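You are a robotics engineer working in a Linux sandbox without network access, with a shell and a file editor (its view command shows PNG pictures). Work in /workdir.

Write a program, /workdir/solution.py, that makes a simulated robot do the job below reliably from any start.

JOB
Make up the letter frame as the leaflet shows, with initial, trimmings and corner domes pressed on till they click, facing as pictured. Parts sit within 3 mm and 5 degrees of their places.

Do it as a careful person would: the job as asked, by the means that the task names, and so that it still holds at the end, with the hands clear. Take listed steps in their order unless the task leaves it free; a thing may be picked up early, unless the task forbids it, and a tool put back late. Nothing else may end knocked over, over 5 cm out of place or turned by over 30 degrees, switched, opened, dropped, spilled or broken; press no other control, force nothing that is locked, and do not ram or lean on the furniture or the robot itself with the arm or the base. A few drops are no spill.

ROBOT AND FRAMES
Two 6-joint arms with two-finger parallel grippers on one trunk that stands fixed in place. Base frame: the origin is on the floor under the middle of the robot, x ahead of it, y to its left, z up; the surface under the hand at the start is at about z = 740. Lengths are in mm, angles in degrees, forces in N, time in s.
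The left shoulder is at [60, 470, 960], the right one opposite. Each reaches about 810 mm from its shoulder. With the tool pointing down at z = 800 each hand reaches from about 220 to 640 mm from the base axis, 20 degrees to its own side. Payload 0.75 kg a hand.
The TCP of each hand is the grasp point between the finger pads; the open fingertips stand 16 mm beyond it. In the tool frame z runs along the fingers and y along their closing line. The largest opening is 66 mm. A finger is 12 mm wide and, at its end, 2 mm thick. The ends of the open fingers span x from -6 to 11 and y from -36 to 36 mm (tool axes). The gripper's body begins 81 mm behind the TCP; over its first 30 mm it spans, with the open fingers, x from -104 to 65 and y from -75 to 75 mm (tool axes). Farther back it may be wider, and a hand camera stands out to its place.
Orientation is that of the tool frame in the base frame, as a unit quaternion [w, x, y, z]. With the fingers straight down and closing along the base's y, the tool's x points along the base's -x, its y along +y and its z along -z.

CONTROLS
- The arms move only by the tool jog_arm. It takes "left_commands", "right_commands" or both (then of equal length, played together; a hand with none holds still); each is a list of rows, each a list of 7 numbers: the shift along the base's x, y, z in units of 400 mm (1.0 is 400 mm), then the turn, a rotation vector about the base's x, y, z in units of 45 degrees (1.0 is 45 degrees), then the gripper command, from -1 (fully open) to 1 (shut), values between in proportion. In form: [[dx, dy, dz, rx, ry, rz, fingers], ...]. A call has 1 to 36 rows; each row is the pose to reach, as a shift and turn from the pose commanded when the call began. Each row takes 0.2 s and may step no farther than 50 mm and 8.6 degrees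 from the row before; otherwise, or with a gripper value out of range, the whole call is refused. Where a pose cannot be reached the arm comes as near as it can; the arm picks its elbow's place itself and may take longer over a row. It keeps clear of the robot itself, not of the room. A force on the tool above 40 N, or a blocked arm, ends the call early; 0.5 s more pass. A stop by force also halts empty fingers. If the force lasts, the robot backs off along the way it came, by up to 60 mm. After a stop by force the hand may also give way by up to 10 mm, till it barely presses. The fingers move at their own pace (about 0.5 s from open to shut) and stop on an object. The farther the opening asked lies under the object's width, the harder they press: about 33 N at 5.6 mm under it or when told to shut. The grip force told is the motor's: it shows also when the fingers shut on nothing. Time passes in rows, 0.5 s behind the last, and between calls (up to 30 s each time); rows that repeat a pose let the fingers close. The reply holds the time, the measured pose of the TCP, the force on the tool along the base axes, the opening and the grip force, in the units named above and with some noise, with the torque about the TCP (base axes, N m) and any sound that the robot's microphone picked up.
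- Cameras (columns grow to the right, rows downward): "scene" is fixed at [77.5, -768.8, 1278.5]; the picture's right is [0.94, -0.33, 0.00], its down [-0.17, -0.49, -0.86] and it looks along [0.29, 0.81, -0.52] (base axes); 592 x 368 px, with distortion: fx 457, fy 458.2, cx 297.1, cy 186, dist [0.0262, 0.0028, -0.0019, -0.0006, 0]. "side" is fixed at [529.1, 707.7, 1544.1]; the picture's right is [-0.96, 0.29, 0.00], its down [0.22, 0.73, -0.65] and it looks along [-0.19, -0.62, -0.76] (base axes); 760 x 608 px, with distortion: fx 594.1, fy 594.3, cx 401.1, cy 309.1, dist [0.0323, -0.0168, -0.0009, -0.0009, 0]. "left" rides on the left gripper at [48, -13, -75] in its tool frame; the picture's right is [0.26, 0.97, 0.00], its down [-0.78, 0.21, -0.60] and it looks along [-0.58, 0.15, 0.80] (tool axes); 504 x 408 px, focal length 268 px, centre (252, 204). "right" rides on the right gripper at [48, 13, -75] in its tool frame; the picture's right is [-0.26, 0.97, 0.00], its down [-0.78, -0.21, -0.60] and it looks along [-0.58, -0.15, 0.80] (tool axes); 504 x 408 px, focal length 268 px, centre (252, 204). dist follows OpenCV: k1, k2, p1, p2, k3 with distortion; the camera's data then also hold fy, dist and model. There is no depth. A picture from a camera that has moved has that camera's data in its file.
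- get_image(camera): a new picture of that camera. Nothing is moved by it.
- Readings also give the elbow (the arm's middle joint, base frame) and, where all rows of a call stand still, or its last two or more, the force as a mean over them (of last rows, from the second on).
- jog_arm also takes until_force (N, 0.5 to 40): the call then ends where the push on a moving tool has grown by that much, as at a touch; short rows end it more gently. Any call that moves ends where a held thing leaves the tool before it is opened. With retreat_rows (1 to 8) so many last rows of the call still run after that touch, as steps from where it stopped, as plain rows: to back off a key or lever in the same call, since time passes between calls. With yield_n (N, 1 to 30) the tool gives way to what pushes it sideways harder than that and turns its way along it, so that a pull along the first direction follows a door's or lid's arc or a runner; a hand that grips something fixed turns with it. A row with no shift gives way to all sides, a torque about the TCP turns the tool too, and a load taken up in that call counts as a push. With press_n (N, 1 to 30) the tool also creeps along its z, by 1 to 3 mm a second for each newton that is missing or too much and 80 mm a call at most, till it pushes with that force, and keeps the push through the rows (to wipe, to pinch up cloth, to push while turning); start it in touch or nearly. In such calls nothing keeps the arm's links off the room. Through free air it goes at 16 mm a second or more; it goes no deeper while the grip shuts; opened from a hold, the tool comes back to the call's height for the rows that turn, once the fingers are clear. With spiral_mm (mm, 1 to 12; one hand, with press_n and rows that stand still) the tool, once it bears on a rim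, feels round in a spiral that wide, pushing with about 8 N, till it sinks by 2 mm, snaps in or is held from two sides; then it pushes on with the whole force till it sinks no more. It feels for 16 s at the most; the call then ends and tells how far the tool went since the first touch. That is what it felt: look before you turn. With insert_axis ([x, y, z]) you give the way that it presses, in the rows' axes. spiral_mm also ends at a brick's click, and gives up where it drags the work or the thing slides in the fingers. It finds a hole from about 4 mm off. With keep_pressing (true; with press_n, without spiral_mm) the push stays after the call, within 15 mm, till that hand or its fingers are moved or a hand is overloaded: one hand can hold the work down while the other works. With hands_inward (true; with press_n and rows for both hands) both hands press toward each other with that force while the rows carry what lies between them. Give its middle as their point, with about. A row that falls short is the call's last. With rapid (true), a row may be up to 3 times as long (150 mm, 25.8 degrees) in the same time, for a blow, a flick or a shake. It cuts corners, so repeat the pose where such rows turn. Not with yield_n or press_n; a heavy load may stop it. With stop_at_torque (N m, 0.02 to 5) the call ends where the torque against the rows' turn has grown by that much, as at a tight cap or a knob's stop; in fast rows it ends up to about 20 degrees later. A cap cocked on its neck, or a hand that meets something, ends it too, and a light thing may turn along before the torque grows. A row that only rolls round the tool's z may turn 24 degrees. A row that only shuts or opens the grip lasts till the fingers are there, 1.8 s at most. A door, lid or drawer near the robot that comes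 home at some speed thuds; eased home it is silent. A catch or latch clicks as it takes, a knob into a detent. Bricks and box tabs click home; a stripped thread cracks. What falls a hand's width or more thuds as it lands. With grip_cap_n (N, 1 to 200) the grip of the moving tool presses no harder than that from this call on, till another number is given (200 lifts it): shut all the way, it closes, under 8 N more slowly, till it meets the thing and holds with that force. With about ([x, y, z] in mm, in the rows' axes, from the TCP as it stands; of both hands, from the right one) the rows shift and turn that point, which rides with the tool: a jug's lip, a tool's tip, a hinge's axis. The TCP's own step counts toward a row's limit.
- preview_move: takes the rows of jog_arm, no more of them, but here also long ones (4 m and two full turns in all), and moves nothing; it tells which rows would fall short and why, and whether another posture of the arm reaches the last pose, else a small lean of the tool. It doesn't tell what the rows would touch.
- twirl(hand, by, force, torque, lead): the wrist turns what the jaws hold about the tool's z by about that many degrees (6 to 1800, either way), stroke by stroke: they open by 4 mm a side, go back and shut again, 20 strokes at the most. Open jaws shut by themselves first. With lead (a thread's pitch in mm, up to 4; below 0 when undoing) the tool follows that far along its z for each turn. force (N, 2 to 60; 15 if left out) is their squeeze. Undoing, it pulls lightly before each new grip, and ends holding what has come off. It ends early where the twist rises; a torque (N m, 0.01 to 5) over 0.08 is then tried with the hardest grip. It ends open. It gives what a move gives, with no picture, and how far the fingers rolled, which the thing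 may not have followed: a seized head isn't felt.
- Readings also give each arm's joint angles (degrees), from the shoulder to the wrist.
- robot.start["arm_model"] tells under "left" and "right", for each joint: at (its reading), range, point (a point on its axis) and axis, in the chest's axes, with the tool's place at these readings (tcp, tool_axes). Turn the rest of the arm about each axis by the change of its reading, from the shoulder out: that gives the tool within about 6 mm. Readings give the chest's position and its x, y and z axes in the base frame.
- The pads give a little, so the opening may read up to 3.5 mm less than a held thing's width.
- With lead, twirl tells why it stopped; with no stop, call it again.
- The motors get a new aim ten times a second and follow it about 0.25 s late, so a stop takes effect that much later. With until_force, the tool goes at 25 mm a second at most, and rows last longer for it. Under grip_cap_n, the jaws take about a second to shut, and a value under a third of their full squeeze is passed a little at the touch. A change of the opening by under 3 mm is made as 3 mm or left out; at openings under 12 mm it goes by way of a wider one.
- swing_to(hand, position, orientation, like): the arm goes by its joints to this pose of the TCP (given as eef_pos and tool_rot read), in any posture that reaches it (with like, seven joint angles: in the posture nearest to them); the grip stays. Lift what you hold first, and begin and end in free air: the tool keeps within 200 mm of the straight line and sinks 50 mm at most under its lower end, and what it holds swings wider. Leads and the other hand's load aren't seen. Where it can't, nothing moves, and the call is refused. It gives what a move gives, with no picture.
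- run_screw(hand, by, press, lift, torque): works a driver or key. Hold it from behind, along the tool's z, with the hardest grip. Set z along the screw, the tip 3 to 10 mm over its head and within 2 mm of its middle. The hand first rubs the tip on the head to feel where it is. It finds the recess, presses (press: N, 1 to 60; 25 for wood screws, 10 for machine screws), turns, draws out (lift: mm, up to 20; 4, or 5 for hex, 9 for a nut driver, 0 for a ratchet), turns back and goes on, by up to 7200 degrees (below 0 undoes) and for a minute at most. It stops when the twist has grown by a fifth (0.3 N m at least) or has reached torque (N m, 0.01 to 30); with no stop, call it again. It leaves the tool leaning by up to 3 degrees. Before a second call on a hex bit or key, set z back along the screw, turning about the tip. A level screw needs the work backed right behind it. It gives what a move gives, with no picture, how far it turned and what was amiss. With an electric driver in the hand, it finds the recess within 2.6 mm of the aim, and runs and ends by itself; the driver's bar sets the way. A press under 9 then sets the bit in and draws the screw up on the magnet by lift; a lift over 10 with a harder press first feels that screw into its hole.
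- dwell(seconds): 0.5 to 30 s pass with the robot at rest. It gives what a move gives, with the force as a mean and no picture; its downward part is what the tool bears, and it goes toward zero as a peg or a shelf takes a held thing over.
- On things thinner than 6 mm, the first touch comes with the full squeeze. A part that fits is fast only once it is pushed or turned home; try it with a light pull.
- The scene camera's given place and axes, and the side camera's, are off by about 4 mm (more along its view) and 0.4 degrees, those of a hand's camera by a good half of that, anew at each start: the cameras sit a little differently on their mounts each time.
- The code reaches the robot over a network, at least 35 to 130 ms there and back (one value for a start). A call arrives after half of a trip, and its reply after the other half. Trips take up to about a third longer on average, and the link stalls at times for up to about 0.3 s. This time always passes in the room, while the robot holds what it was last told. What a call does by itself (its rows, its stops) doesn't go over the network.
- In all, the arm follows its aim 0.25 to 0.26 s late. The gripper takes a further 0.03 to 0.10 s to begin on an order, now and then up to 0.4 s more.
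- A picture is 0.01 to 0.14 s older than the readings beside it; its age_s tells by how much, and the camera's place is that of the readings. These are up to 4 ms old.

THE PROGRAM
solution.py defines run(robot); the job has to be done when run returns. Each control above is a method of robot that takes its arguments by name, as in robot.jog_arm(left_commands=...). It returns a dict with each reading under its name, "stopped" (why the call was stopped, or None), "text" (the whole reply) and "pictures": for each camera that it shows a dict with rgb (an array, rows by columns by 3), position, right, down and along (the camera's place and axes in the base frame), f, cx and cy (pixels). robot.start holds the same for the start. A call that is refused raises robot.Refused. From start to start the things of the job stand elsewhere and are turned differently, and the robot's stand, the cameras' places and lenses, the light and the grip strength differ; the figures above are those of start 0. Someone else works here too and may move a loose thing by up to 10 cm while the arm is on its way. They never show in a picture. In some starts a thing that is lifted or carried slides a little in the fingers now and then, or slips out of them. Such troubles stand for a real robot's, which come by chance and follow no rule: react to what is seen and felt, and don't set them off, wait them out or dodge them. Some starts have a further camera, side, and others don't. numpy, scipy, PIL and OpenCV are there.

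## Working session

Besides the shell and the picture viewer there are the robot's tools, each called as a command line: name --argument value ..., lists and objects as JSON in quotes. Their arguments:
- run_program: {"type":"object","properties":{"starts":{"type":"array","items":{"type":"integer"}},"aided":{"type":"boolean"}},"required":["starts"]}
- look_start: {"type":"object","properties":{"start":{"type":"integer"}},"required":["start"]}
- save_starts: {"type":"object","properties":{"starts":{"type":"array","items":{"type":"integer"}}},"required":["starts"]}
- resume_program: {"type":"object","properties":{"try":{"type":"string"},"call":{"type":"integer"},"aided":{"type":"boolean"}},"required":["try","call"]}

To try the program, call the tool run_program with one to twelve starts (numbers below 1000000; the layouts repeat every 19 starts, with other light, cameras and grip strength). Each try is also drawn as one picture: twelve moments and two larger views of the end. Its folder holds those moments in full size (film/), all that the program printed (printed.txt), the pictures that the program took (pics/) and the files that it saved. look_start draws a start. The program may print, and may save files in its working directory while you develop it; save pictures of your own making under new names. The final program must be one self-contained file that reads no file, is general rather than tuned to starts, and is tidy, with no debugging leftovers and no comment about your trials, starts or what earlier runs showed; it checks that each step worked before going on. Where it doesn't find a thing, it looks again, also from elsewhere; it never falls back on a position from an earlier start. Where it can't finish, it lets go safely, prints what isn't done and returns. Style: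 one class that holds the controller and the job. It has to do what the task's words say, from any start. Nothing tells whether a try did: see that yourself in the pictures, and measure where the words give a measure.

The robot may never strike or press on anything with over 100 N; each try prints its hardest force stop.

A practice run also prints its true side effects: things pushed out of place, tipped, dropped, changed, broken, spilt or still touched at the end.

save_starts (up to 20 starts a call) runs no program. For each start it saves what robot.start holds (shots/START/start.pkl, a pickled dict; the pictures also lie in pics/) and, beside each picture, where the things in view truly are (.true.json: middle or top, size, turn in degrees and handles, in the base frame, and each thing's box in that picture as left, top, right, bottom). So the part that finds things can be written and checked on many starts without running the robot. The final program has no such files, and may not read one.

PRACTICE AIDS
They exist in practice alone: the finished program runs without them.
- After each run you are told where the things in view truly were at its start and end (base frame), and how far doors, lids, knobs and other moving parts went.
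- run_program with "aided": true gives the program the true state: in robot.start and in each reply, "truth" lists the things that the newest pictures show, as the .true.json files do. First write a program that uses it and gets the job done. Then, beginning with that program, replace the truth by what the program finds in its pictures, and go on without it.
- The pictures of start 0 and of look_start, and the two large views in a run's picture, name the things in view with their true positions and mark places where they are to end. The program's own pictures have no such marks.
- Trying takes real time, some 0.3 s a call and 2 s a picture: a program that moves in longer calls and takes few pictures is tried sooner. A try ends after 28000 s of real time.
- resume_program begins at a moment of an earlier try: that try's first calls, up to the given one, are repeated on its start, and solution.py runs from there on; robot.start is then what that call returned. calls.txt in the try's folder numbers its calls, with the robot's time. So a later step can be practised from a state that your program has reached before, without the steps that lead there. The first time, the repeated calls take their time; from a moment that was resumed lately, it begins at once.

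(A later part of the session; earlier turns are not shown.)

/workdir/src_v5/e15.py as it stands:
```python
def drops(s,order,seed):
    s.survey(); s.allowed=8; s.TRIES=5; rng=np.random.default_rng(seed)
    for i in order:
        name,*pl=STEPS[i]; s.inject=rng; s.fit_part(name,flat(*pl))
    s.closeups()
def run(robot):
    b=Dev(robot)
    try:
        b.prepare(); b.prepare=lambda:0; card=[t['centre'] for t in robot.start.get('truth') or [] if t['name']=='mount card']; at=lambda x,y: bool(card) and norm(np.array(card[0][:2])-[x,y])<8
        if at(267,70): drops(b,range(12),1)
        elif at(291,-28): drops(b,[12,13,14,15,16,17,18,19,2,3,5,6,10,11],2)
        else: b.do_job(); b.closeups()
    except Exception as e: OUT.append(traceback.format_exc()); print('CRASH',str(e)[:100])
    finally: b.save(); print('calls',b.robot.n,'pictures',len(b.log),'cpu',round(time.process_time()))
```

```bash
cd /workdir/src; sed -n 1,310p e_job.py
```

```text
    # ------------------------------------------------------------ finding the parts

    def look_at(self, points, distance, headings=range(0, 360, 15), unlike=()):
        """A picture of some points, from as steeply above and with as little strain as can be.

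        Given earlier views, it is taken by the same hand from another side than those.
        """
        heading, tilt = np.array(list(product(headings, range(-15, 50, 10)))).T
        middle, choices = points.mean(0), []
        for hand in HANDS:
            centre = spot_of(CAMERA_MOUNT[hand], distance * np.array([0, -.366, .93]))
            poses = shift(*middle) @ turn(2, heading) @ turn(1, 180 - tilt) @ shift(*-centre)
            lowest = moved(poses, hand_points(hand, FULL_OPENING))
            poses = shift(z=np.maximum((self.floor_for_travel(lowest) - lowest[..., 2]).max(1), 0)) @ poses
            cameras = Record(**{**vars(self.open_view[hand]), 'pose': poses @ CAMERA_MOUNT[hand]})
            shown = sample(cv2.erode(cameras.clear, np.ones((21, 21))), project(cameras, points)).mean(1)
            world = moved(poses, hand_points(hand, FULL_OPENING))
            beyond = np.maximum(self.past_leaflet(world), 170 - world[..., 0]).max(1)
            costs = (strain(backward(hand, poses)) + 15 * (1 - shown) + ((tilt + 10) / 25) ** 2
                     + np.maximum(beyond, 0) / 3 + (hand != self.active) * (1 + 6 * len(unlike)))
            for other in unlike:
                rays = [(pose[..., :3, 3] - middle) / distance for pose in (cameras.pose, other.pose)]
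                costs += 10 * np.exp(-(norm(rays[0] - rays[1], axis=1) / .6) ** 2)
            choices.append((costs.min(), hand, poses[costs.argmin()]))
        _, hand, pose = min(choices, key=lambda choice: choice[0])
        self.travel(hand, pose, FULL_OPENING)
        return self.look(hand)

    def close_view(self, kind, pose, unlike=()):
        return self.look_at(moved(pose, kind.corners), 130 + .6 * kind.size, unlike=unlike)

    def level_at(self, x, y):
        """Height of the fitted card, the board, the tray's floor or the table at a spot."""
        card = [(CARD, self.parts[0].pose)] if self.parts[0].done else []
        for shape, pose in card + [(BOARD, self.board), (TRAY.shape, self.tray)]:
            *half, top = shape.solids[0].max(0)
            if (abs(spot_of(inverse(pose), (x, y, 0))[:2]) < half).all():
                return pose[2, 3] + top
        return TABLE_TOP

    def lying(self, kind, x, y, yaw):
        """The pose of a part that lies level at a spot; the card may lie on its riser."""
        raised = kind.shape is CARD and self.riser is not None and norm(self.riser[:2, 3] - [x, y]) < 20
        return flat(x, y, RISER_TOP if raised else self.level_at(x, y), yaw)

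    def table_chart(self, views, corner, cells, pitch):
        chart = mosaic(views, corner, cells, pitch)
        paint(chart.free, corner, pitch, TABLE, self.board, 1)
        return chart

    def plausible(self, chart, kind):
        """Weights for where a kind may lie: left of the next kit, small parts mostly in the tray,
        and less so where it was sought in vain."""
        x, y = np.moveaxis(chart.grid, -1, 0)
        weights = np.float32(y > self.right_limit) * chart.free
        if kind.size < 60:
            weights *= .6 * (x < self.board[0, 3] + 120)
            paint(weights, chart.corner, chart.pitch, TRAY.shape, self.tray, 1)
        for doubted, spot in self.doubts:
            if doubted is kind:
                weights[norm(chart.grid - spot, axis=-1) < 15] *= .7
        return weights

    def survey(self, sought=None):
        """Looks the whole table over, each time from other places; tells whether all loose parts show."""
        variant, views = self.surveys % 3, []
        self.surveys += 1
        for u, v in ((-340, -165), (-340, 20), (-115, -165), (-115, 0), (115, 0), (115, -165), (330, -165), (330, 20)):
            spot = spot_of(self.board, (u, v - 15 * variant, 0))
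            headings = np.arange(-20, 21, 10) - np.sign(spot[1]) * 25 * variant
            views.append(self.look_at(moved(shift(*spot), circle(20, 0)), 320 - 30 * variant, headings=headings))
        chart = self.table_chart(views, MAP_CORNER, tuple(MAP_SIZE // 2), 2.)
        _, x, y, yaw = best_match(chart, TRAY)
        self.tray = flat(x, y, TRAY_FLOOR, yaw)
        self.right_limit = moved(self.tray, TRAY_RIM.solids[0])[:, 1].min() - 10
        return self.share_out(chart, sought)

    def share_out(self, chart, sought):
        """Gives each loose part its best patch, the sought kind and then the clearest first."""
        queue, complete = [], True
        for part in self.parts:
            if part.done:
                strike_out(chart, part)
            else:
                queue.append((np.inf, part))
        while queue:
            _, part = queue.pop(0)
            score, x, y, yaw = best_match(chart, part.kind, self.plausible(chart, part.kind))
            evidence = score * np.sqrt(part.kind.size) * (1.5 if part.kind is sought else 1)
            if queue and evidence < queue[0][0]:
                queue = [(min(bound, evidence) if other.kind is part.kind else bound, other) for bound, other in queue]
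                queue = sorted([(evidence, part)] + queue, key=lambda entry: -entry[0])
            elif score > .13:
                part.pose = self.lying(part.kind, x, y, yaw)
                strike_out(chart, part)
            else:
                complete = False
        return complete

    def find_near(self, view, part):
        """The best level pose of a part in a view of where it was thought to lie, and its score."""
        kind, expected = part.kind, part.pose[:2, 3]
        reach = 110 + kind.size / 2
        chart = self.table_chart([view], expected - reach, (int(reach / .75),) * 2, 1.5)
        near = norm(chart.grid - expected, axis=-1) < 20
        for other in self.parts:
            if other is not part and other.pose is not None:
                strike_out(chart, other)
        if kind.size > 150:
            paint(chart.free, chart.corner, chart.pitch, kind.shape, part.pose, 1)
        match, x, y, yaw = best_match(chart, kind, np.where(near, 1, .7 * self.plausible(chart, kind)))
        if match < .1:
            (x, y), yaw = expected, yaw_of(part.pose)
        pose, score = measure(view, kind, self.lying(kind, x, y, yaw))
        self.trace('inspect', kind.name, match, score, pose[:3, 3], yaw_of(pose), pose[:2, 3] - expected)
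        return pose, score

    def inspect(self, part):
        """Looks closely at a loose part, from several sides if it may lie askew; tells whether it was measured."""
        kind, part.askew = part.kind, False
        for _ in range(3):
            expected, views = part.pose, [self.close_view(kind, part.pose)]
            part.pose, score = self.find_near(views[0], part)
            if norm((part.pose - expected)[:2, 3]) < 20:
                break
        if score > .58 and not part.suspect:
            return True
        for _ in range(2):
            views.append(self.close_view(kind, part.pose, views))
        pose, agreement = measure_askew(views, kind, part.pose)
        level = flat(*pose[:3, 3], yaw_of(pose))
        if kind.shape is CARD and self.riser is None and abs(pose[2, 3] - RISER_TOP) < 3:
            self.riser = shift(z=RISER_TOP - pose[2, 3]) @ level
            part.pose, score = self.riser, 0
        lowest = moved(pose, kind.corners)[:, 2].min() - part.pose[2, 3]
        self.trace('askew', agreement, pose[:3, 3], slope_of(pose), lowest)
        upright = best_fit(views, kind.shape, NEARBY @ part.pose, [3, 3, 1.5, 1, 1, 6])[1]
        self.trace('upright', upright)
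        if agreement > max(.5, upright + .04) and (slope_of(pose) > min(12, 500 / kind.size) or lowest > 3):
            part.pose, part.askew = pose, True
            return True
        part.pose, score = max([(part.pose, score)] + [self.find_near(view, part) for view in views[1:]],
                               key=lambda fit: fit[1])
        if score < .5:
            self.doubts.append((kind, part.pose[:2, 3]))
        return score >= .5

    # ------------------------------------------------------------ choosing grips

    def fittings(self):
        """The pegs and pins of the board, and the parts that are in their places, in board axes."""
        pegs = [peg_shape(u, v, 11 if z > 5 else 7) for u, v, z in PEGS]
        pins = [peg_shape(u, v, 19, 2.5) for u, v in PINS]
        placed = [part for part in self.parts if part.done]
        return joined(pegs + pins + [part.kind.shape for part in placed],
                      [np.eye(4)] * len(pegs + pins) + [inverse(self.board) @ part.pose for part in placed])

    def relief(self, part):
        """Height charts of all but one part, widened a little and widened by a safe margin."""
        x, y = np.mgrid[:MAP_SIZE[0], :MAP_SIZE[1]] + MAP_CORNER[:, None, None]
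        leaflet = max(self.board[0, 3] + 122, moved(part.pose, part.kind.corners)[:, 0].max() + 25)
        chart = np.float32(TABLE_TOP + np.maximum.reduce([(x - leaflet) / .47, 92 * (x < 171),
                                                          85 * (y < self.right_limit - 10), 0 * x]))
        things = [(TRAY_RIM, self.tray), (TRAY.shape, self.tray), (HOLDERS, self.board), (BOARD, self.board),
                  (RISER, self.riser), (self.fittings(), self.board)]
        things += [(other.kind.shape, other.pose) for other in self.parts if other is not part and not other.done]
        for shape, pose in things:
            if pose is not None:
                paint(chart, MAP_CORNER, 1, shape, pose)
        return [cv2.dilate(chart, cv2.getStructuringElement(cv2.MORPH_ELLIPSE, (size, size))) for size in (3, 11)]

    def grips_for(self, part):
        """Tool poses in a part's axes, with their widths and what each costs in itself."""
        kind = part.kind
        u, v, width, toll, heading, tilt, roll = np.array(
            [(*spot, width, toll, *angles) for spot, width, headings, tilts, toll in kind.grips
             for angles in product(headings, range(-115, 156, 10) if part.askew else tilts, kind.rolls)]).T
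        usual = np.clip(tilt, -25, 65)
        clearance = max(kind.clearance, self.level_at(*part.pose[:2, 3]) - part.pose[2, 3] + .7)
        height = clearance + tip_drop(usual) - width / 2 * np.sin(np.radians(abs(roll)))
        ahead = np.maximum(kind.girth - height, 0) * np.tan(np.radians(usual))
        poses = flat(u, v, height, heading) @ shift(ahead) @ turn(0, roll) @ pointing(0, tilt)
        costs = toll + (np.hypot(u, v) / 45) ** 2 + abs(roll) * .8
        if part.askew:
            costs += ((part.pose @ poses)[:, 2, 1] / .2) ** 2
        else:
            costs += (tilt / np.where(tilt > 0, 30, 20)) ** 2
        for bad in part.bad_grips:
            costs += 4 * np.exp(-(norm(rotation_between(poses, bad), axis=1) / 12) ** 2)
        return Record(poses=poses, widths=width, costs=costs)

    def grip_costs(self, hand, grips, pose, relief, margin):
        """What each grip costs at a pose of the part, by the arm's strain and by what is in the way."""
        tools = pose @ grips.poses
        costs = np.maximum(strain(backward(hand, tools)), strain(backward(hand, shift(z=35) @ tools)))
        near_limit = (costs > 3) & (costs < 130)
        if near_limit.any():
            costs[near_limit] = np.maximum(*[strain(self.joints_for(hand, shift(z=z) @ tools[near_limit])) for z in (0, 35)])
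        for width in set(grips.widths[costs < 100]):
            chosen = (costs < 100) & (grips.widths == width)
            points = hand_points(hand, min(width + margin, FULL_OPENING))
            world = moved(tools[chosen], points)
            heights = world[..., 2] - 5 * (points[:, 2] < -30)
            hard, soft = ((sample(chart, world[..., 1::-1] - MAP_CORNER[::-1]) - heights).max(1) for chart in relief)
            costs[chosen] += 100 * (hard > 1.5) + np.clip(soft - 1.5, 0, 2)
            near_stand = (world[..., 0].min(1) < 215) & (hard <= 1.5)
            if near_stand.any():
                drop = world[near_stand, :, 2].min(1) - self.level_at(*pose[:2, 3]) + 2
                gap = stand_gap(hand, self.joints_for(hand, shift(z=-drop) @ tools[chosen][near_stand]))
                costs[np.flatnonzero(chosen)[near_stand]] += np.maximum(16 - gap, 0) * 1.5 + 60 * (gap < 4)
        return costs

    def costs_at(self, grips, pose, relief, margin):
        return np.array([self.grip_costs(hand, grips, pose, relief, margin) for hand in HANDS])

    def best_move(self, grips, costs):
        """The cheapest hand and grip, given what they cost at the ends of a move."""
        side, number = np.unravel_index((costs + grips.costs).argmin(), costs.shape)
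        return Record(cost=costs[side, number] + grips.costs[number], hand=HANDS[side], grip=grips.poses[number],
                      width=grips.widths[number], rest=None)

    def resting_places(self, part, relief):
        """Level poses in which a part may be put down: where it lies, or between the arms."""
        kind = part.kind
        grid = moved(self.board, level_loop(list(product(range(-195, 196, 15), range(-200, 1, 10))), 0))
        grid[:, 2] = TABLE_TOP
        spots = [self.lying(kind, *part.pose[:2, 3], 0)[:3, 3]]
        footprint = np.vstack([kind.corners * share for share in np.linspace(0, 1.1, 12)])
        footprint = np.unique(np.round(footprint[:, :2] / 4), axis=0) * 4
        yaws = yaw_of(self.board) + np.arange(0, 360, 15 if kind.size > 50 else 30)
        taken = []
        for spot in spots + sorted(grid, key=lambda spot: np.hypot(spot[0] - 60, abs(spot[1]) + 470)):
            if len(taken) < 6 and all(norm(spot - other) > 28 for other in taken):
                poses = flat(*spot, yaws)
                under = sample(relief[1], moved(poses, level_loop(footprint, 0))[..., 1::-1] - MAP_CORNER[::-1])
                free = under.max(1) < spot[2] + .5
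                if spot[2] == RISER_TOP:
                    free &= abs(wrapped(yaws - yaw_of(self.riser), 180)) < 25
                if free.any():
                    taken.append(spot)
                    yield from poses[free]

    def endings(self, kind, place, early):
        """Ways on to the pegs: upright or leaning, and guided all the way or let go early."""
        for yaw, lean in product(range(0, 360, kind.period or 30), kind.leans):
            if early or lean == 0 or (abs(lean) <= 12 and not kind.clicks):
                leaning = turn(2, -yaw) @ kind.hinge @ turn(0, lean) @ inverse(kind.hinge) @ turn(2, yaw)
                yield Record(place=place @ turn(2, yaw), lean=leaning, early=early, toll=(lean / 5) ** 2 + 3 * (lean != 0) + 8 * early,
                             height=kind.peg - 4 if early else 1.5 + abs(lean) / 5)

    def plan(self, part, place):
        """The next move: to the part's place if one grip serves for both ends, or else to a resting place."""
        relief, grips = self.relief(part), self.grips_for(part)
        taking, endings = self.costs_at(grips, part.pose, relief, 14), []
        for early in (False, True):
            if not any((ending.costs + grips.costs).min() < 12 for ending in endings):
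                for ending in self.endings(part.kind, place, early):
                    pose = self.board @ ending.place @ shift(z=ending.height) @ ending.lean
                    ending.costs = self.costs_at(grips, pose, relief, 6) + ending.toll
                    endings.append(ending)
        setting = np.min([ending.costs for ending in endings], 0)
        ending = min(endings, key=lambda ending: (taking + ending.costs + grips.costs).min())
        best = self.best_move(grips, taking + ending.costs + 1000 * part.askew)
        best.ending, toll = ending, 4 + 4 * part.regrips
        for rest in self.resting_places(part, relief) if best.cost > toll + 1 else []:
            there = self.costs_at(grips, rest, relief, 14)
            move = self.best_move(grips, taking + there)
            move.rest = rest
            if not part.askew:
                move.cost += toll + self.best_move(grips, there + setting).cost
            best = min(best, move, key=lambda move: move.cost)
        return best

    # ------------------------------------------------------------ handling

    def pick_up(self, part, move):
        """Finds a part from just above it, feels its support and grips it; tells whether it is held."""
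        hand, kind, opening = move.hand, part.kind, min(move.width + 14, FULL_OPENING)
        self.travel(hand, shift(z=33) @ part.pose @ move.grip, opening)
        view = self.look(hand)
        if part.askew:
            pose, score = best_fit([view], kind.shape, NEARBY @ part.pose, [3, 3, .01, .01, .01, .01], shift(*part.pose[:3, 3]))
            self.trace('above', hand, score, (pose - part.pose)[:2, 3])
            pose = pose if score > .45 else part.pose
            self.lower_onto(hand, pose @ move.grip, PINCH)
            return self.grip(part, move, pose)
        pose, score = locate(view, kind, part.pose, 3)
        self.trace('above', hand, score, (pose - part.pose)[:2, 3], wrapped(yaw_of(pose) - yaw_of(part.pose)))
        if score < .35 or norm((pose - part.pose)[:2, 3]) > 8:
            return False
        rise = self.feel_level(hand, pose @ move.grip, self.level_at(*pose[:2, 3]), opening)
        self.trace('rise', rise)
        if abs(rise) > 5.5:
            self.rise(hand, 35)
            return False
        return self.grip(part, move, locate(view, kind, shift(z=rise) @ pose, 2)[0])

    def grip(self, part, move, pose):
        """Shuts the fingers on a part, follows how that moves it, and lifts it; tells whether it is held."""
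        hand, kind, opening = move.hand, part.kind, self.opening[move.hand]
        self.glide(hand, pose @ move.grip, 4)
        self.settle(hand, PINCH, spot_of(pose @ move.grip, PINCH), .6)
        edges = traced(self.look(hand), kind.shape, pose)
        self.set_fingers(hand, 0, grip_cap_n=kind.squeeze)
        view = self.look(hand)
        tool, width = self.tool(hand), self.now[f'{hand}_gripper_width']
        centred = shift(*-(inverse(tool) @ pose @ move.grip)[1, 3] * tool[:3, 1]) @ pose
        gripped, score = follow(view, edges, centred, [1.1, .7, .01, .01, .01, kind.swivel], pinch_frame(tool))
        self.trace('shut', width, score, (inverse(pinch_frame(tool)) @ (gripped - centred))[:2, 3], wrapped(yaw_of(gripped) - yaw_of(pose)))
        if not (width > .6 * move.width if part.askew else abs(width - move.width) < 3 and score > .25):
```

```bash
cd /workdir/src; sed -n 311,620p e_job.py; cat dev.py e15.py e12.py z_run.py
```

```text
            self.let_go(hand, opening)
            return False
        in_tool = inverse(tool) @ (gripped if score > .25 else centred)
        self.held = Record(hand=hand, part=part, pose=in_tool, first_pose=in_tool, width=width,
                           edges=traced(view, kind.shape, tool @ in_tool))
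        self.rise(hand, 12 + 10 * part.askew, 4)
        return True

    def feel_level(self, hand, tool, level, opening):
        """Touches the support with the open fingertips; gives how much higher it is than was thought."""
        tips = np.vstack([finger_points(opening, side)[:6] for side in (1, -1)])
        lowest = moved(tool, tips)[:, 2]
        tip = tips[lowest < lowest.min() + .3].mean(0)
        self.lower_onto(hand, shift(z=level - lowest.min()) @ tool, tip)
        return self.bear_down(hand, tip, [(4, np.inf)], level - 7) + TOUCH_GIVE - level

    def set_lightly(self, pose):
        """Lowers the held part till it bears; gives how much higher than this pose that is."""
        hand, point = self.held.hand, self.held.pose[:3, 3]
        self.lower_onto(hand, self.tool_for(shift(z=1) @ pose), point)
        return self.bear_down(hand, point, [(3.5, np.inf)], pose[2, 3] - 6) + TOUCH_GIVE - pose[2, 3]

    def check_hold(self, view):
        """Follows the held part's sliding in the fingers; tells whether its pose is still well known."""
        held, kind, tool = self.held, self.held.part.kind, self.tool(self.held.hand)
        frame, first = pinch_frame(tool), tool @ held.first_pose
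        pose, score = follow(view, held.edges, first, [.3, .05, 1.5, .1, 3, kind.swivel], frame)
        _, tipped, turned = frame[:3, :3].T @ rotation_between(first, pose)
        self.trace('hover', score, (inverse(frame) @ (pose - first))[[0, 2], 3], tipped, turned, self.now[f'{held.hand}_gripper_width'])
        if not self.still_holding():
            raise InterruptedError(f'the {kind.name} slipped out of the fingers')
        if score > .3:
            held.pose = inverse(tool) @ pose
        return score > .3 and abs(tipped) < 10 and abs(turned) < 3 and norm((pose - first)[:3, 3]) < 4

    def still_holding(self):
        return self.held is not None and self.now[f'{self.held.hand}_gripper_width'] > .5 * self.held.width

    def let_go(self, hand, opening):
        self.held = None
        self.play(hand, [self.aim[hand]] * 4, opening)
        self.rise(hand, 35, 7)

    def put_down(self, pose):
        hand, part = self.held.hand, self.held.part
        self.travel(hand, shift(z=30) @ pose @ inverse(self.held.pose))
        sure = self.check_hold(self.look(hand))
        rise = self.set_lightly(pose)
        self.trace('down', rise)
        part.pose, part.suspect = pose, part.askew or not sure or abs(rise) > 3.5
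        part.regrips, part.askew = part.regrips + (not part.askew), False
        self.let_go(hand, self.held.width + 10)

    def set_aside(self):
        """Puts the held part down wherever that is easiest."""
        held, relief = self.held, self.relief(self.held.part)
        grips = Record(poses=inverse(held.pose)[None], widths=np.array([held.width]))
        self.put_down(min(self.resting_places(held.part, relief),
                          key=lambda rest: self.grip_costs(held.hand, grips, rest, relief, 10)[0]))

    def recover(self):
        """After a stop: frees the hand, and notes where a part that slipped out has fallen."""
        hand, held = self.active, self.held
        self.note(self.robot.dwell(seconds=1))
        if self.still_holding():
            self.rise(hand, 20)
            return self.set_aside()
        if held:
            pose = self.tool(hand) @ held.pose
            held.part.pose = self.lying(held.part.kind, *pose[:2, 3], yaw_of(pose))
            held.part.suspect = True
        self.let_go(hand, self.now[f'{hand}_gripper_width'] + 10)

    # ------------------------------------------------------------ fitting a part

    def feel_goal(self, goal, raised):
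        """Sharpens the held part's place by setting it on the peg beside its hole, and by the sight of that peg."""
        hand, kind = self.held.hand, self.held.part.kind
        view = self.look(hand)
        self.check_hold(view)
        rise = self.set_lightly(goal @ raised @ shift(*5 * self.held.pose[1, :3]))
        self.rise(hand, 10 - min(rise, 0), 4)
        felt = shift(z=rise if abs(rise) < 4 else 0) @ goal
        if kind.size > 60:
            self.trace('felt', rise)
            return felt
        peg = PIN_IN_HOLE if kind.shape is DOME else peg_shape(0, 0, kind.peg)
        seen, score = best_fit([view], peg, NEARBY @ felt, [3, 3, .01, .01, .01, .01], None, (3, 2, 1.3, .9, .7))
        self.trace('felt', rise, score, (inverse(pinch_frame(self.tool(hand))) @ (seen - felt))[:2, 3])
        return seen if score > .58 and norm((seen - felt)[:2, 3]) < 4 else felt

    def tool_for(self, pose):
        """The tool pose that brings the held part to a pose; one that has tipped is levelled if the arm allows."""
        held = self.held
        levelled, as_gripped = pose @ inverse(held.pose), pose @ inverse(held.first_pose)
        as_gripped[:3, 3] += pose[:3, 3] - spot_of(as_gripped, held.pose[:3, 3])
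        strains = strain(self.joints_for(held.hand, np.array([levelled, as_gripped])))
        return levelled if strains[0] < strains[1] + 4 else as_gripped

    def set_on_pegs(self, ending):
        """Lowers the held part on to its pegs, feeling round if it misses; tells whether it is on."""
        held, goal = self.held, self.board @ ending.place
        hand, kind = held.hand, held.part.kind
        raised = shift(z=kind.peg) @ ending.lean
        self.travel(hand, shift(z=28) @ goal @ raised @ inverse(held.pose))
        if ending.early or kind.size < 60:
            goal = self.feel_goal(goal, raised)
        over, misses = goal @ raised, []
        top, home = over[2, 3], kind.clicks and kind.size < 60 and not ending.early
        floor = top - kind.peg + (-1.5 if home else ending.height)
        entered = top - 2 if ending.early else top - 3 if home or ending.toll else floor + 2.5
        forces = [(4, np.inf), (8, np.inf), (11, np.inf)]
        forces += [(force, entered) for force in range(14, int(.8 * kind.squeeze) + 1, 3) if home]
        while len(misses) < 9 and self.check_hold(self.look(hand)):
            tool, point = self.tool_for(over), held.pose[:3, 3]
            self.lower_onto(hand, shift(*likeliest_entry(misses), -.5) @ tool, point)
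            self.trace('at', (inverse(pinch_frame(tool)) @ np.r_[spot_of(self.tool(hand), point) - over[:3, 3], 0])[:3])
            holes = sorted((spot_of(held.pose, hole) for hole in kind.holes), key=norm)
            height = self.bear_down(hand, point, forces, floor, [] if ending.toll else holes)
            self.trace('set', *pinch_frame(tool)[:2, :2].T @ likeliest_entry(misses), height - goal[2, 3], self.clicks)
            if height < entered:
                return True
            spot = (spot_of(self.tool(hand), point) - over[:3, 3])[:2]
            misses.append((spot, height < top - (.9 if kind.size < 60 else 2.5)))
            if height < top - 2.5:
                self.check_hold(self.look(hand))
                self.glide(hand, shift(*spot) @ self.tool_for(over), 3)
            self.rise(hand, top + 9 - spot_of(self.tool(hand), point)[2], 4)
        return False

    def press(self, part, crown, force, offset=(0, 0)):
        """Presses on a spot of a part with the shut fingertips, ever harder till it clicks."""
        heading, tilt = np.array(list(product(ALL_ROUND, range(0, 66, 5)))).T
        tips = finger_points(0, 1)
        contact = np.where(tilt[:, None] > 3, tips[0], tips[2])
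        grips = Record(poses=turn(2, heading) @ turn(1, 180 - tilt) @ shift(*-contact.T), widths=0 * tilt,
                       costs=(tilt / 25) ** 2)
        costs = self.costs_at(grips, shift(*spot_of(part.pose, crown)), self.relief(part), 0)
        move = self.best_move(grips, costs + [[2 * (hand != self.active)] for hand in HANDS])
        hand, point = move.hand, inverse(move.grip)[:3, 3]
        self.travel(hand, shift(*spot_of(part.pose, crown) + [0, 0, 30]) @ move.grip, 20)
        pose, score = locate(self.look(hand), part.kind, part.pose, 2)
        spot = spot_of(pose if score > .55 and norm((pose - part.pose)[:2, 3]) < 3.5 else part.pose, crown)
        tool = shift(*spot) @ move.grip
        self.set_fingers(hand, 0, grip_cap_n=200)
        self.lower_onto(hand, shift(*pinch_frame(tool)[:3, :3] @ [*offset, 1]) @ tool, point)
        height = self.bear_down(hand, point, [(push, np.inf) for push in range(6, force + 1, 5)],
                                self.board[2, 3] + crown[2] - 3)
        self.trace('pressed', hand, move.cost, score, (pose - part.pose)[:2, 3], offset, height - spot[2], self.clicks)
        self.rise(hand, 35)
        self.play(hand, [self.aim[hand]] * 3, 30)

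    def straighten(self, part, twist):
        """Turns a part on its peg, as far toward a twist as one grip allows."""
        relief, grips = self.relief(part), self.grips_for(part)
        twist = np.clip(twist, -45, 45)
        move = self.best_move(grips, sum(self.costs_at(grips, part.pose @ turn(2, yaw), relief, 8) for yaw in (0, twist)))
        self.trace('straighten', move.hand, move.cost, twist)
        if move.cost < 100:
            self.travel(move.hand, shift(z=33) @ part.pose @ move.grip, move.width + 8)
            pose, _ = locate(self.look(move.hand), part.kind, part.pose, 2)
            self.lower_onto(move.hand, shift(z=1) @ pose @ move.grip, PINCH)
            self.set_fingers(move.hand, 0, grip_cap_n=part.kind.squeeze)
            self.glide(move.hand, shift(z=1) @ pose @ turn(2, twist) @ move.grip, 2)
            self.trace('twisted', self.now[f'{move.hand}_gripper_width'])
            self.let_go(move.hand, move.width + 6)

    def facing_error(self, part, goal):
        """How far a part on its peg is turned from its place; None if it isn't seen there."""
        kind, views = part.kind, []
        pose, score = locate(self.look(self.active), kind, part.pose, 2)
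        while score < .6 or norm((pose - goal)[:2, 3]) > 3.5:
            self.trace('unsure', score, (inverse(goal) @ pose)[:3, 3], wrapped(yaw_of(pose) - yaw_of(goal)))
            if len(views) == 2:
                return None
            views.append(self.close_view(kind, goal, views))
            pose, score = measure(views[-1], kind, part.pose)
        self.trace('placed', score, (inverse(goal) @ pose)[:3, 3], wrapped(yaw_of(pose) - yaw_of(goal)))
        return wrapped(yaw_of(pose) - yaw_of(goal)) if kind.period else 0

    def secure(self, part, goal, clicks):
        """Presses a part on its peg till it has clicked, and turns it as pictured; tells whether it is so."""
        kind, offsets, twists = part.kind, list(PRESS_OFFSETS), 0
        while True:
            error = self.facing_error(part, goal)
            if error is None:
                return self.clicks > clicks
            part.pose = goal @ flat(0, 0, 1.5 * (self.clicks == clicks), error)
            if kind.size < 60 and abs(error) > 3 + twists / 2 and twists < 4 + abs(error) // 45:
                self.straighten(part, -error)
                twists += 1
            elif self.clicks == clicks and offsets:
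                self.press(part, kind.crowns[0], 36, offsets.pop(0))
            else:
                break
        if self.clicks == clicks or abs(error) > 5:
            raise RuntimeError(f'the {kind.name} is on its peg but would not ' + ('turn' if self.clicks > clicks else 'click'))
        return True

    def bed_in(self, part, goal):
        """Sees that the card or a moulding lies flat on its pegs, tapping it down if not; tells whether it does."""
        kind = part.kind
        crowns = np.array(kind.crowns, float)
        span = crowns[0] - crowns[1]
        for taps in range(4):
            views = [self.close_view(kind, goal)]
            views.append(self.close_view(kind, goal, views))
            starts = [goal @ screw(np.r_[0, 0, lift, np.cross(span, [0, 0, 1]) / norm(span) * slope])
                      for lift, slope in ((0, 0), (kind.peg, 0), (kind.peg / 2, 5), (kind.peg / 2, -5))]
            part.pose, score = best_fit(views, kind.shape, starts, [2, 2, 3, 3, 3, 2])
            gaps = moved(inverse(goal) @ part.pose, crowns) - crowns
            self.trace('bedded', score, gaps, slope_of(part.pose))
            if score < .5 or abs(gaps[:, :2]).max() > 4:
                break
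            if gaps[:, 2].max() < 4:
                return True
            if taps < 3:
                self.press(part, crowns[gaps[:, 2].argmax()], 11)
        return False

    def advance(self, part, place, clicks):
        """Brings a part one move nearer to its place; gives its pose there once it sits right."""
        kind = part.kind
        if not self.inspect(part):
            self.survey(kind)
            return None
        goal = self.board @ place
        if kind.clicks and not part.askew and norm((part.pose - goal)[:2, 3]) < 3.5:
            return goal if self.secure(part, goal, clicks) else None
        move = self.plan(part, place)
        self.trace('plan', move.hand, move.cost, 'tilt', 180 - slope_of(move.grip), 'rest', (move.rest[:3, 3], yaw_of(move.rest))
                   if move.rest is not None else ('lean', slope_of(move.ending.lean), move.ending.early))
        if move.cost > 100:
            raise RuntimeError(f'no grip brings the {kind.name} to its place')
        if not self.pick_up(part, move):
            part.suspect = True
            part.bad_grips.append(move.grip)
            if len(part.bad_grips) % 2 == 0:
                self.survey(kind)
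        elif move.rest is not None:
            self.put_down(move.rest)
        elif self.set_on_pegs(move.ending):
            goal = self.board @ move.ending.place
            part.pose, part.suspect = goal, True
            self.let_go(move.hand, self.held.width + 6)
            if self.secure(part, goal, clicks) if kind.clicks else self.bed_in(part, goal):
                return goal
        else:
            part.bad_grips.append(move.grip)
            self.set_aside()
        return None

    def fit_part(self, name, place):
        """Does one step of the leaflet, trying again where something goes wrong."""
        clicks, stopped = self.clicks, False
        for _ in range(self.TRIES):
            try:
                if stopped:
                    self.recover()
                    stopped = False
                loose = [part for part in self.parts if part.kind.name == name and not part.done]
                if all(part.pose is None for part in loose):
                    self.survey(KINDS[name])
                    continue
                part = min((part for part in loose if part.pose is not None),
                           key=lambda part: norm((part.pose - self.board @ place)[:2, 3]))
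                goal = self.advance(part, place, clicks)
                if goal is not None:
                    part.pose, part.done = goal, True
                    return
            except (InterruptedError, self.robot.Refused) as stop:
                print(stop)
                self.trace('STOP', stop)
                stopped = True
        raise RuntimeError(f'the {name} would not go on')

    def trace(self, *values):
        pass

    def withdraw(self):
        """Puts down what is still held and takes the hand clear."""
        for _ in range(3):
            try:
                if self.held:
                    self.recover()
                if self.active:
                    self.park(self.active)
                return
            except (InterruptedError, self.robot.Refused) as stop:
                print(stop)

    def do_job(self):
        try:
            self.prepare()
            while not self.survey() and self.surveys < 3:
                print('Not all parts were seen; looking again.')
            for name, *place in STEPS:
                self.fit_part(name, flat(*place))
        except (RuntimeError, InterruptedError, self.robot.Refused) as trouble:
            print('Stopped:', trouble)
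        self.withdraw()
        missing = [part.kind.name for part in self.parts if not part.done]
        print('Not done: ' + ', '.join(missing) if missing else 'The frame is made up.')


# ---- development wrapper
import pickle, time, traceback
np.set_printoptions(precision=2,suppress=True,linewidth=220)
class Tap:
    def __init__(s,robot): s.r=robot; s.start=robot.start; s.Refused=robot.Refused; s.n=0; s.last=None
    def __getattr__(s,k):
        def f(**kw):
            s.n+=1; r=getattr(s.r,k)(**kw); s.last=r
            if k!='get_image':
                for ln in r['text'].split('\n'):
                    if not ln.startswith(('left','right','chest','time_s','stops so')): OUT.append(f'   >> {s.n} {ln[:200]}')
            return r
        return f
OUT=[]
def fmt(v):
    if isinstance(v,(float,np.floating)): return f'{v:.2f}'
    if isinstance(v,(tuple,list)): return '('+' '.join(map(fmt,v))+')'
    if isinstance(v,np.ndarray): return '['+' '.join(f'{x:.1f}' for x in v.ravel())+']'
    return str(v)
class Dev(FrameMaker):
    TRIES=7
    def __init__(s,robot): s.log=[]; s.tag=''; s.truth=None; s.pushes=None; super().__init__(Tap(robot))
    def trace(s,*v): OUT.append(f'{s.robot.n} '+' '.join(map(fmt,v)))
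    def look(s,hand):
        import sys
        v=super().look(hand); r=s.robot.last; s.truth=r.get('truth'); v.n=s.robot.n; f=sys._getframe(1); tag=f.f_code.co_name
        while f.f_code.co_name in ('look_at','close_view','<listcomp>'): f=f.f_back; tag=f.f_code.co_name
        s.log.append(dict(n=s.robot.n,tag=tag,name=s.tag,hand=hand,q=s.readings(hand),now={k:v for k,v in s.now.items() if k.startswith(hand)},err=s.errors[hand].copy(),board=s.board.copy(),w=s.now[hand+'_gripper_width'],truth=s.truth,green=s.green[hand],focal=v.focal,
                          held=s.held and (s.held.part.kind.name,s.held.pose.copy()),parts=[(p.kind.name,None if p.pose is None else p.pose.copy(),p.done) for p in s.parts],tray=s.tray,riser=s.riser))
        return v
    inject=None; fails=0; allowed=2
    def play(s,hand,path,opening=None,**k):
        import sys
        if s.inject is not None and s.held and sys._getframe(2).f_code.co_name=='set_on_pegs' and sys._getframe(1).f_code.co_name=='travel':
            rng,s.inject=s.inject,None; P=(inverse(s.board)@s.tool(hand,path)@s.held.pose)[:,:2,3]; over=np.nonzero((abs(P)<[130,105]).all(1))[0]
            i=int(rng.choice(over if len(over) else len(path))); i=max(min(i,len(path)-3)-2,0)
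            super().play(hand,path[:i+1]); super().play(hand,path[i:i+4],s.held.width+14); super().play(hand,[s.aim[hand]]*2); super().play(hand,[s.aim[hand]]*5,0)
            raise InterruptedError('injected drop')
        try: super().play(hand,path,opening,**k)
        finally:
            if s.pushes is not None: s.pushes.append((*(spot_of(s.tool(hand),s.pp)-s.p0),s.now[hand+'_ft_force'][2]))
    def bear_down(s,hand,point,forces,floor,pivots=()):
        s.pp=point; s.p0=spot_of(s.tool(hand),point); s.pushes=[]
        try: return super().bear_down(hand,point,forces,floor,pivots)
        finally: s.trace('   push',' '.join(f'{p[2]:.1f}/{p[3]:.0f}' for p in s.pushes),'side',np.array(s.pushes[-1][:2])); s.pushes=None
    def tell(s,name):
        key=name.split()[-1]; s.trace('truth',[(np.array(x['centre']),x['yaw'],x['tilt']) for x in s.truth or [] if key in x['name'] and abs(x['centre'][1]-s.board[1,3])<160 and abs(x['centre'][0]-s.board[0,3])<140])
    def inspect(s,part):
        sus=part.suspect; r=super().inspect(part)
        if sus or part.askew or not r: s.tell(part.kind.name)
        return r
    def fit_part(s,name,place):
        s.tag=name; s.trace('=====',name,place[:2,3],'cpu',round(time.process_time()))
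        try: super().fit_part(name,place)
        except Exception as e:
            s.trace('FAILED',e); print('FAILED',name,str(e)[:80]); s.fails+=1
            if not isinstance(e,RuntimeError): OUT.append(traceback.format_exc())
            if s.fails>s.allowed: raise
            if s.held: s.recover()
    def share_out(s,chart,sought):
        r=super().share_out(chart,sought); s.trace('survey',r,[(p.kind.name[:7],None if p.pose is None else np.r_[p.pose[:2,3],yaw_of(p.pose)].round()) for p in s.parts if not p.done]); return r
    def closeups(s):
        s.tag='end'
        for u,v in ((0,-47),(-60,10),(60,0)): s.look_at(moved(s.board,circle(30,10,u,v)),150)
        s.look_at(moved(s.board,circle(100,10)),300); s.withdraw()
    def prepare(s):
        super().prepare()
        for h in HANDS:
            M=[project(Record(pose=camera_pose(h,x.joints,s.errors[h]),**vars(x)),moved(s.board,PEGS)[x.numbers])-x.pixels for x in s.sightings if x.hand==h]
            s.trace(h,len(M),'rms',float(np.sqrt((np.vstack(M)**2).mean())),s.errors[h][:12],s.errors[h][24:])
        s.trace('board',s.board[:3,3],yaw_of(s.board))
    def save(s):
        open('trace.txt','w').write('\n'.join(OUT)+'\n')
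        pickle.dump(dict(log=s.log,errors=s.errors,board=s.board,sight=s.sightings,start=s.robot.start.get('truth')),open('log.pkl','wb'))
class Twist(Dev):
    twist=0; seen=()
    def set_on_pegs(s,ending):
        k=s.held.part.kind
        if s.twist and 'moulding' in k.name and not ending.toll and id(s.held.part) not in s.seen:
            s.seen+=(id(s.held.part),); h=np.array(min(k.holes,key=lambda h:norm(spot_of(s.held.pose,h)))); s.twist*=-1; s.trace('twist',s.twist)
            ending=Record(**{**vars(ending),'place':ending.place@shift(*h)@turn(2,s.twist)@shift(*-h)})
        return super().set_on_pegs(ending)
def run(robot):
    b=Twist(robot)
    try:
        card=[t['centre'] for t in robot.start.get('truth') or [] if t['name']=='mount card']; at=lambda x,y: bool(card) and norm(np.array(card[0][:2])-[x,y])<8
        b.twist=1.0*at(267,70)+1.6*at(291,-28)
        b.do_job(); b.closeups()
    except Exception as e: OUT.append(traceback.format_exc()); print('CRASH',str(e)[:100])
    finally: b.save(); print('calls',b.robot.n,'pictures',len(b.log),'cpu',round(time.process_time()))
def run(robot):
    b=Dev(robot)
    try: b.do_job()
    except Exception: traceback.print_exc()
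    finally: b.save(); print('calls',b.robot.n,'pictures',len(b.log),'cpu',round(time.process_time()))


def run(robot):
    FrameMaker(robot).do_job()
```

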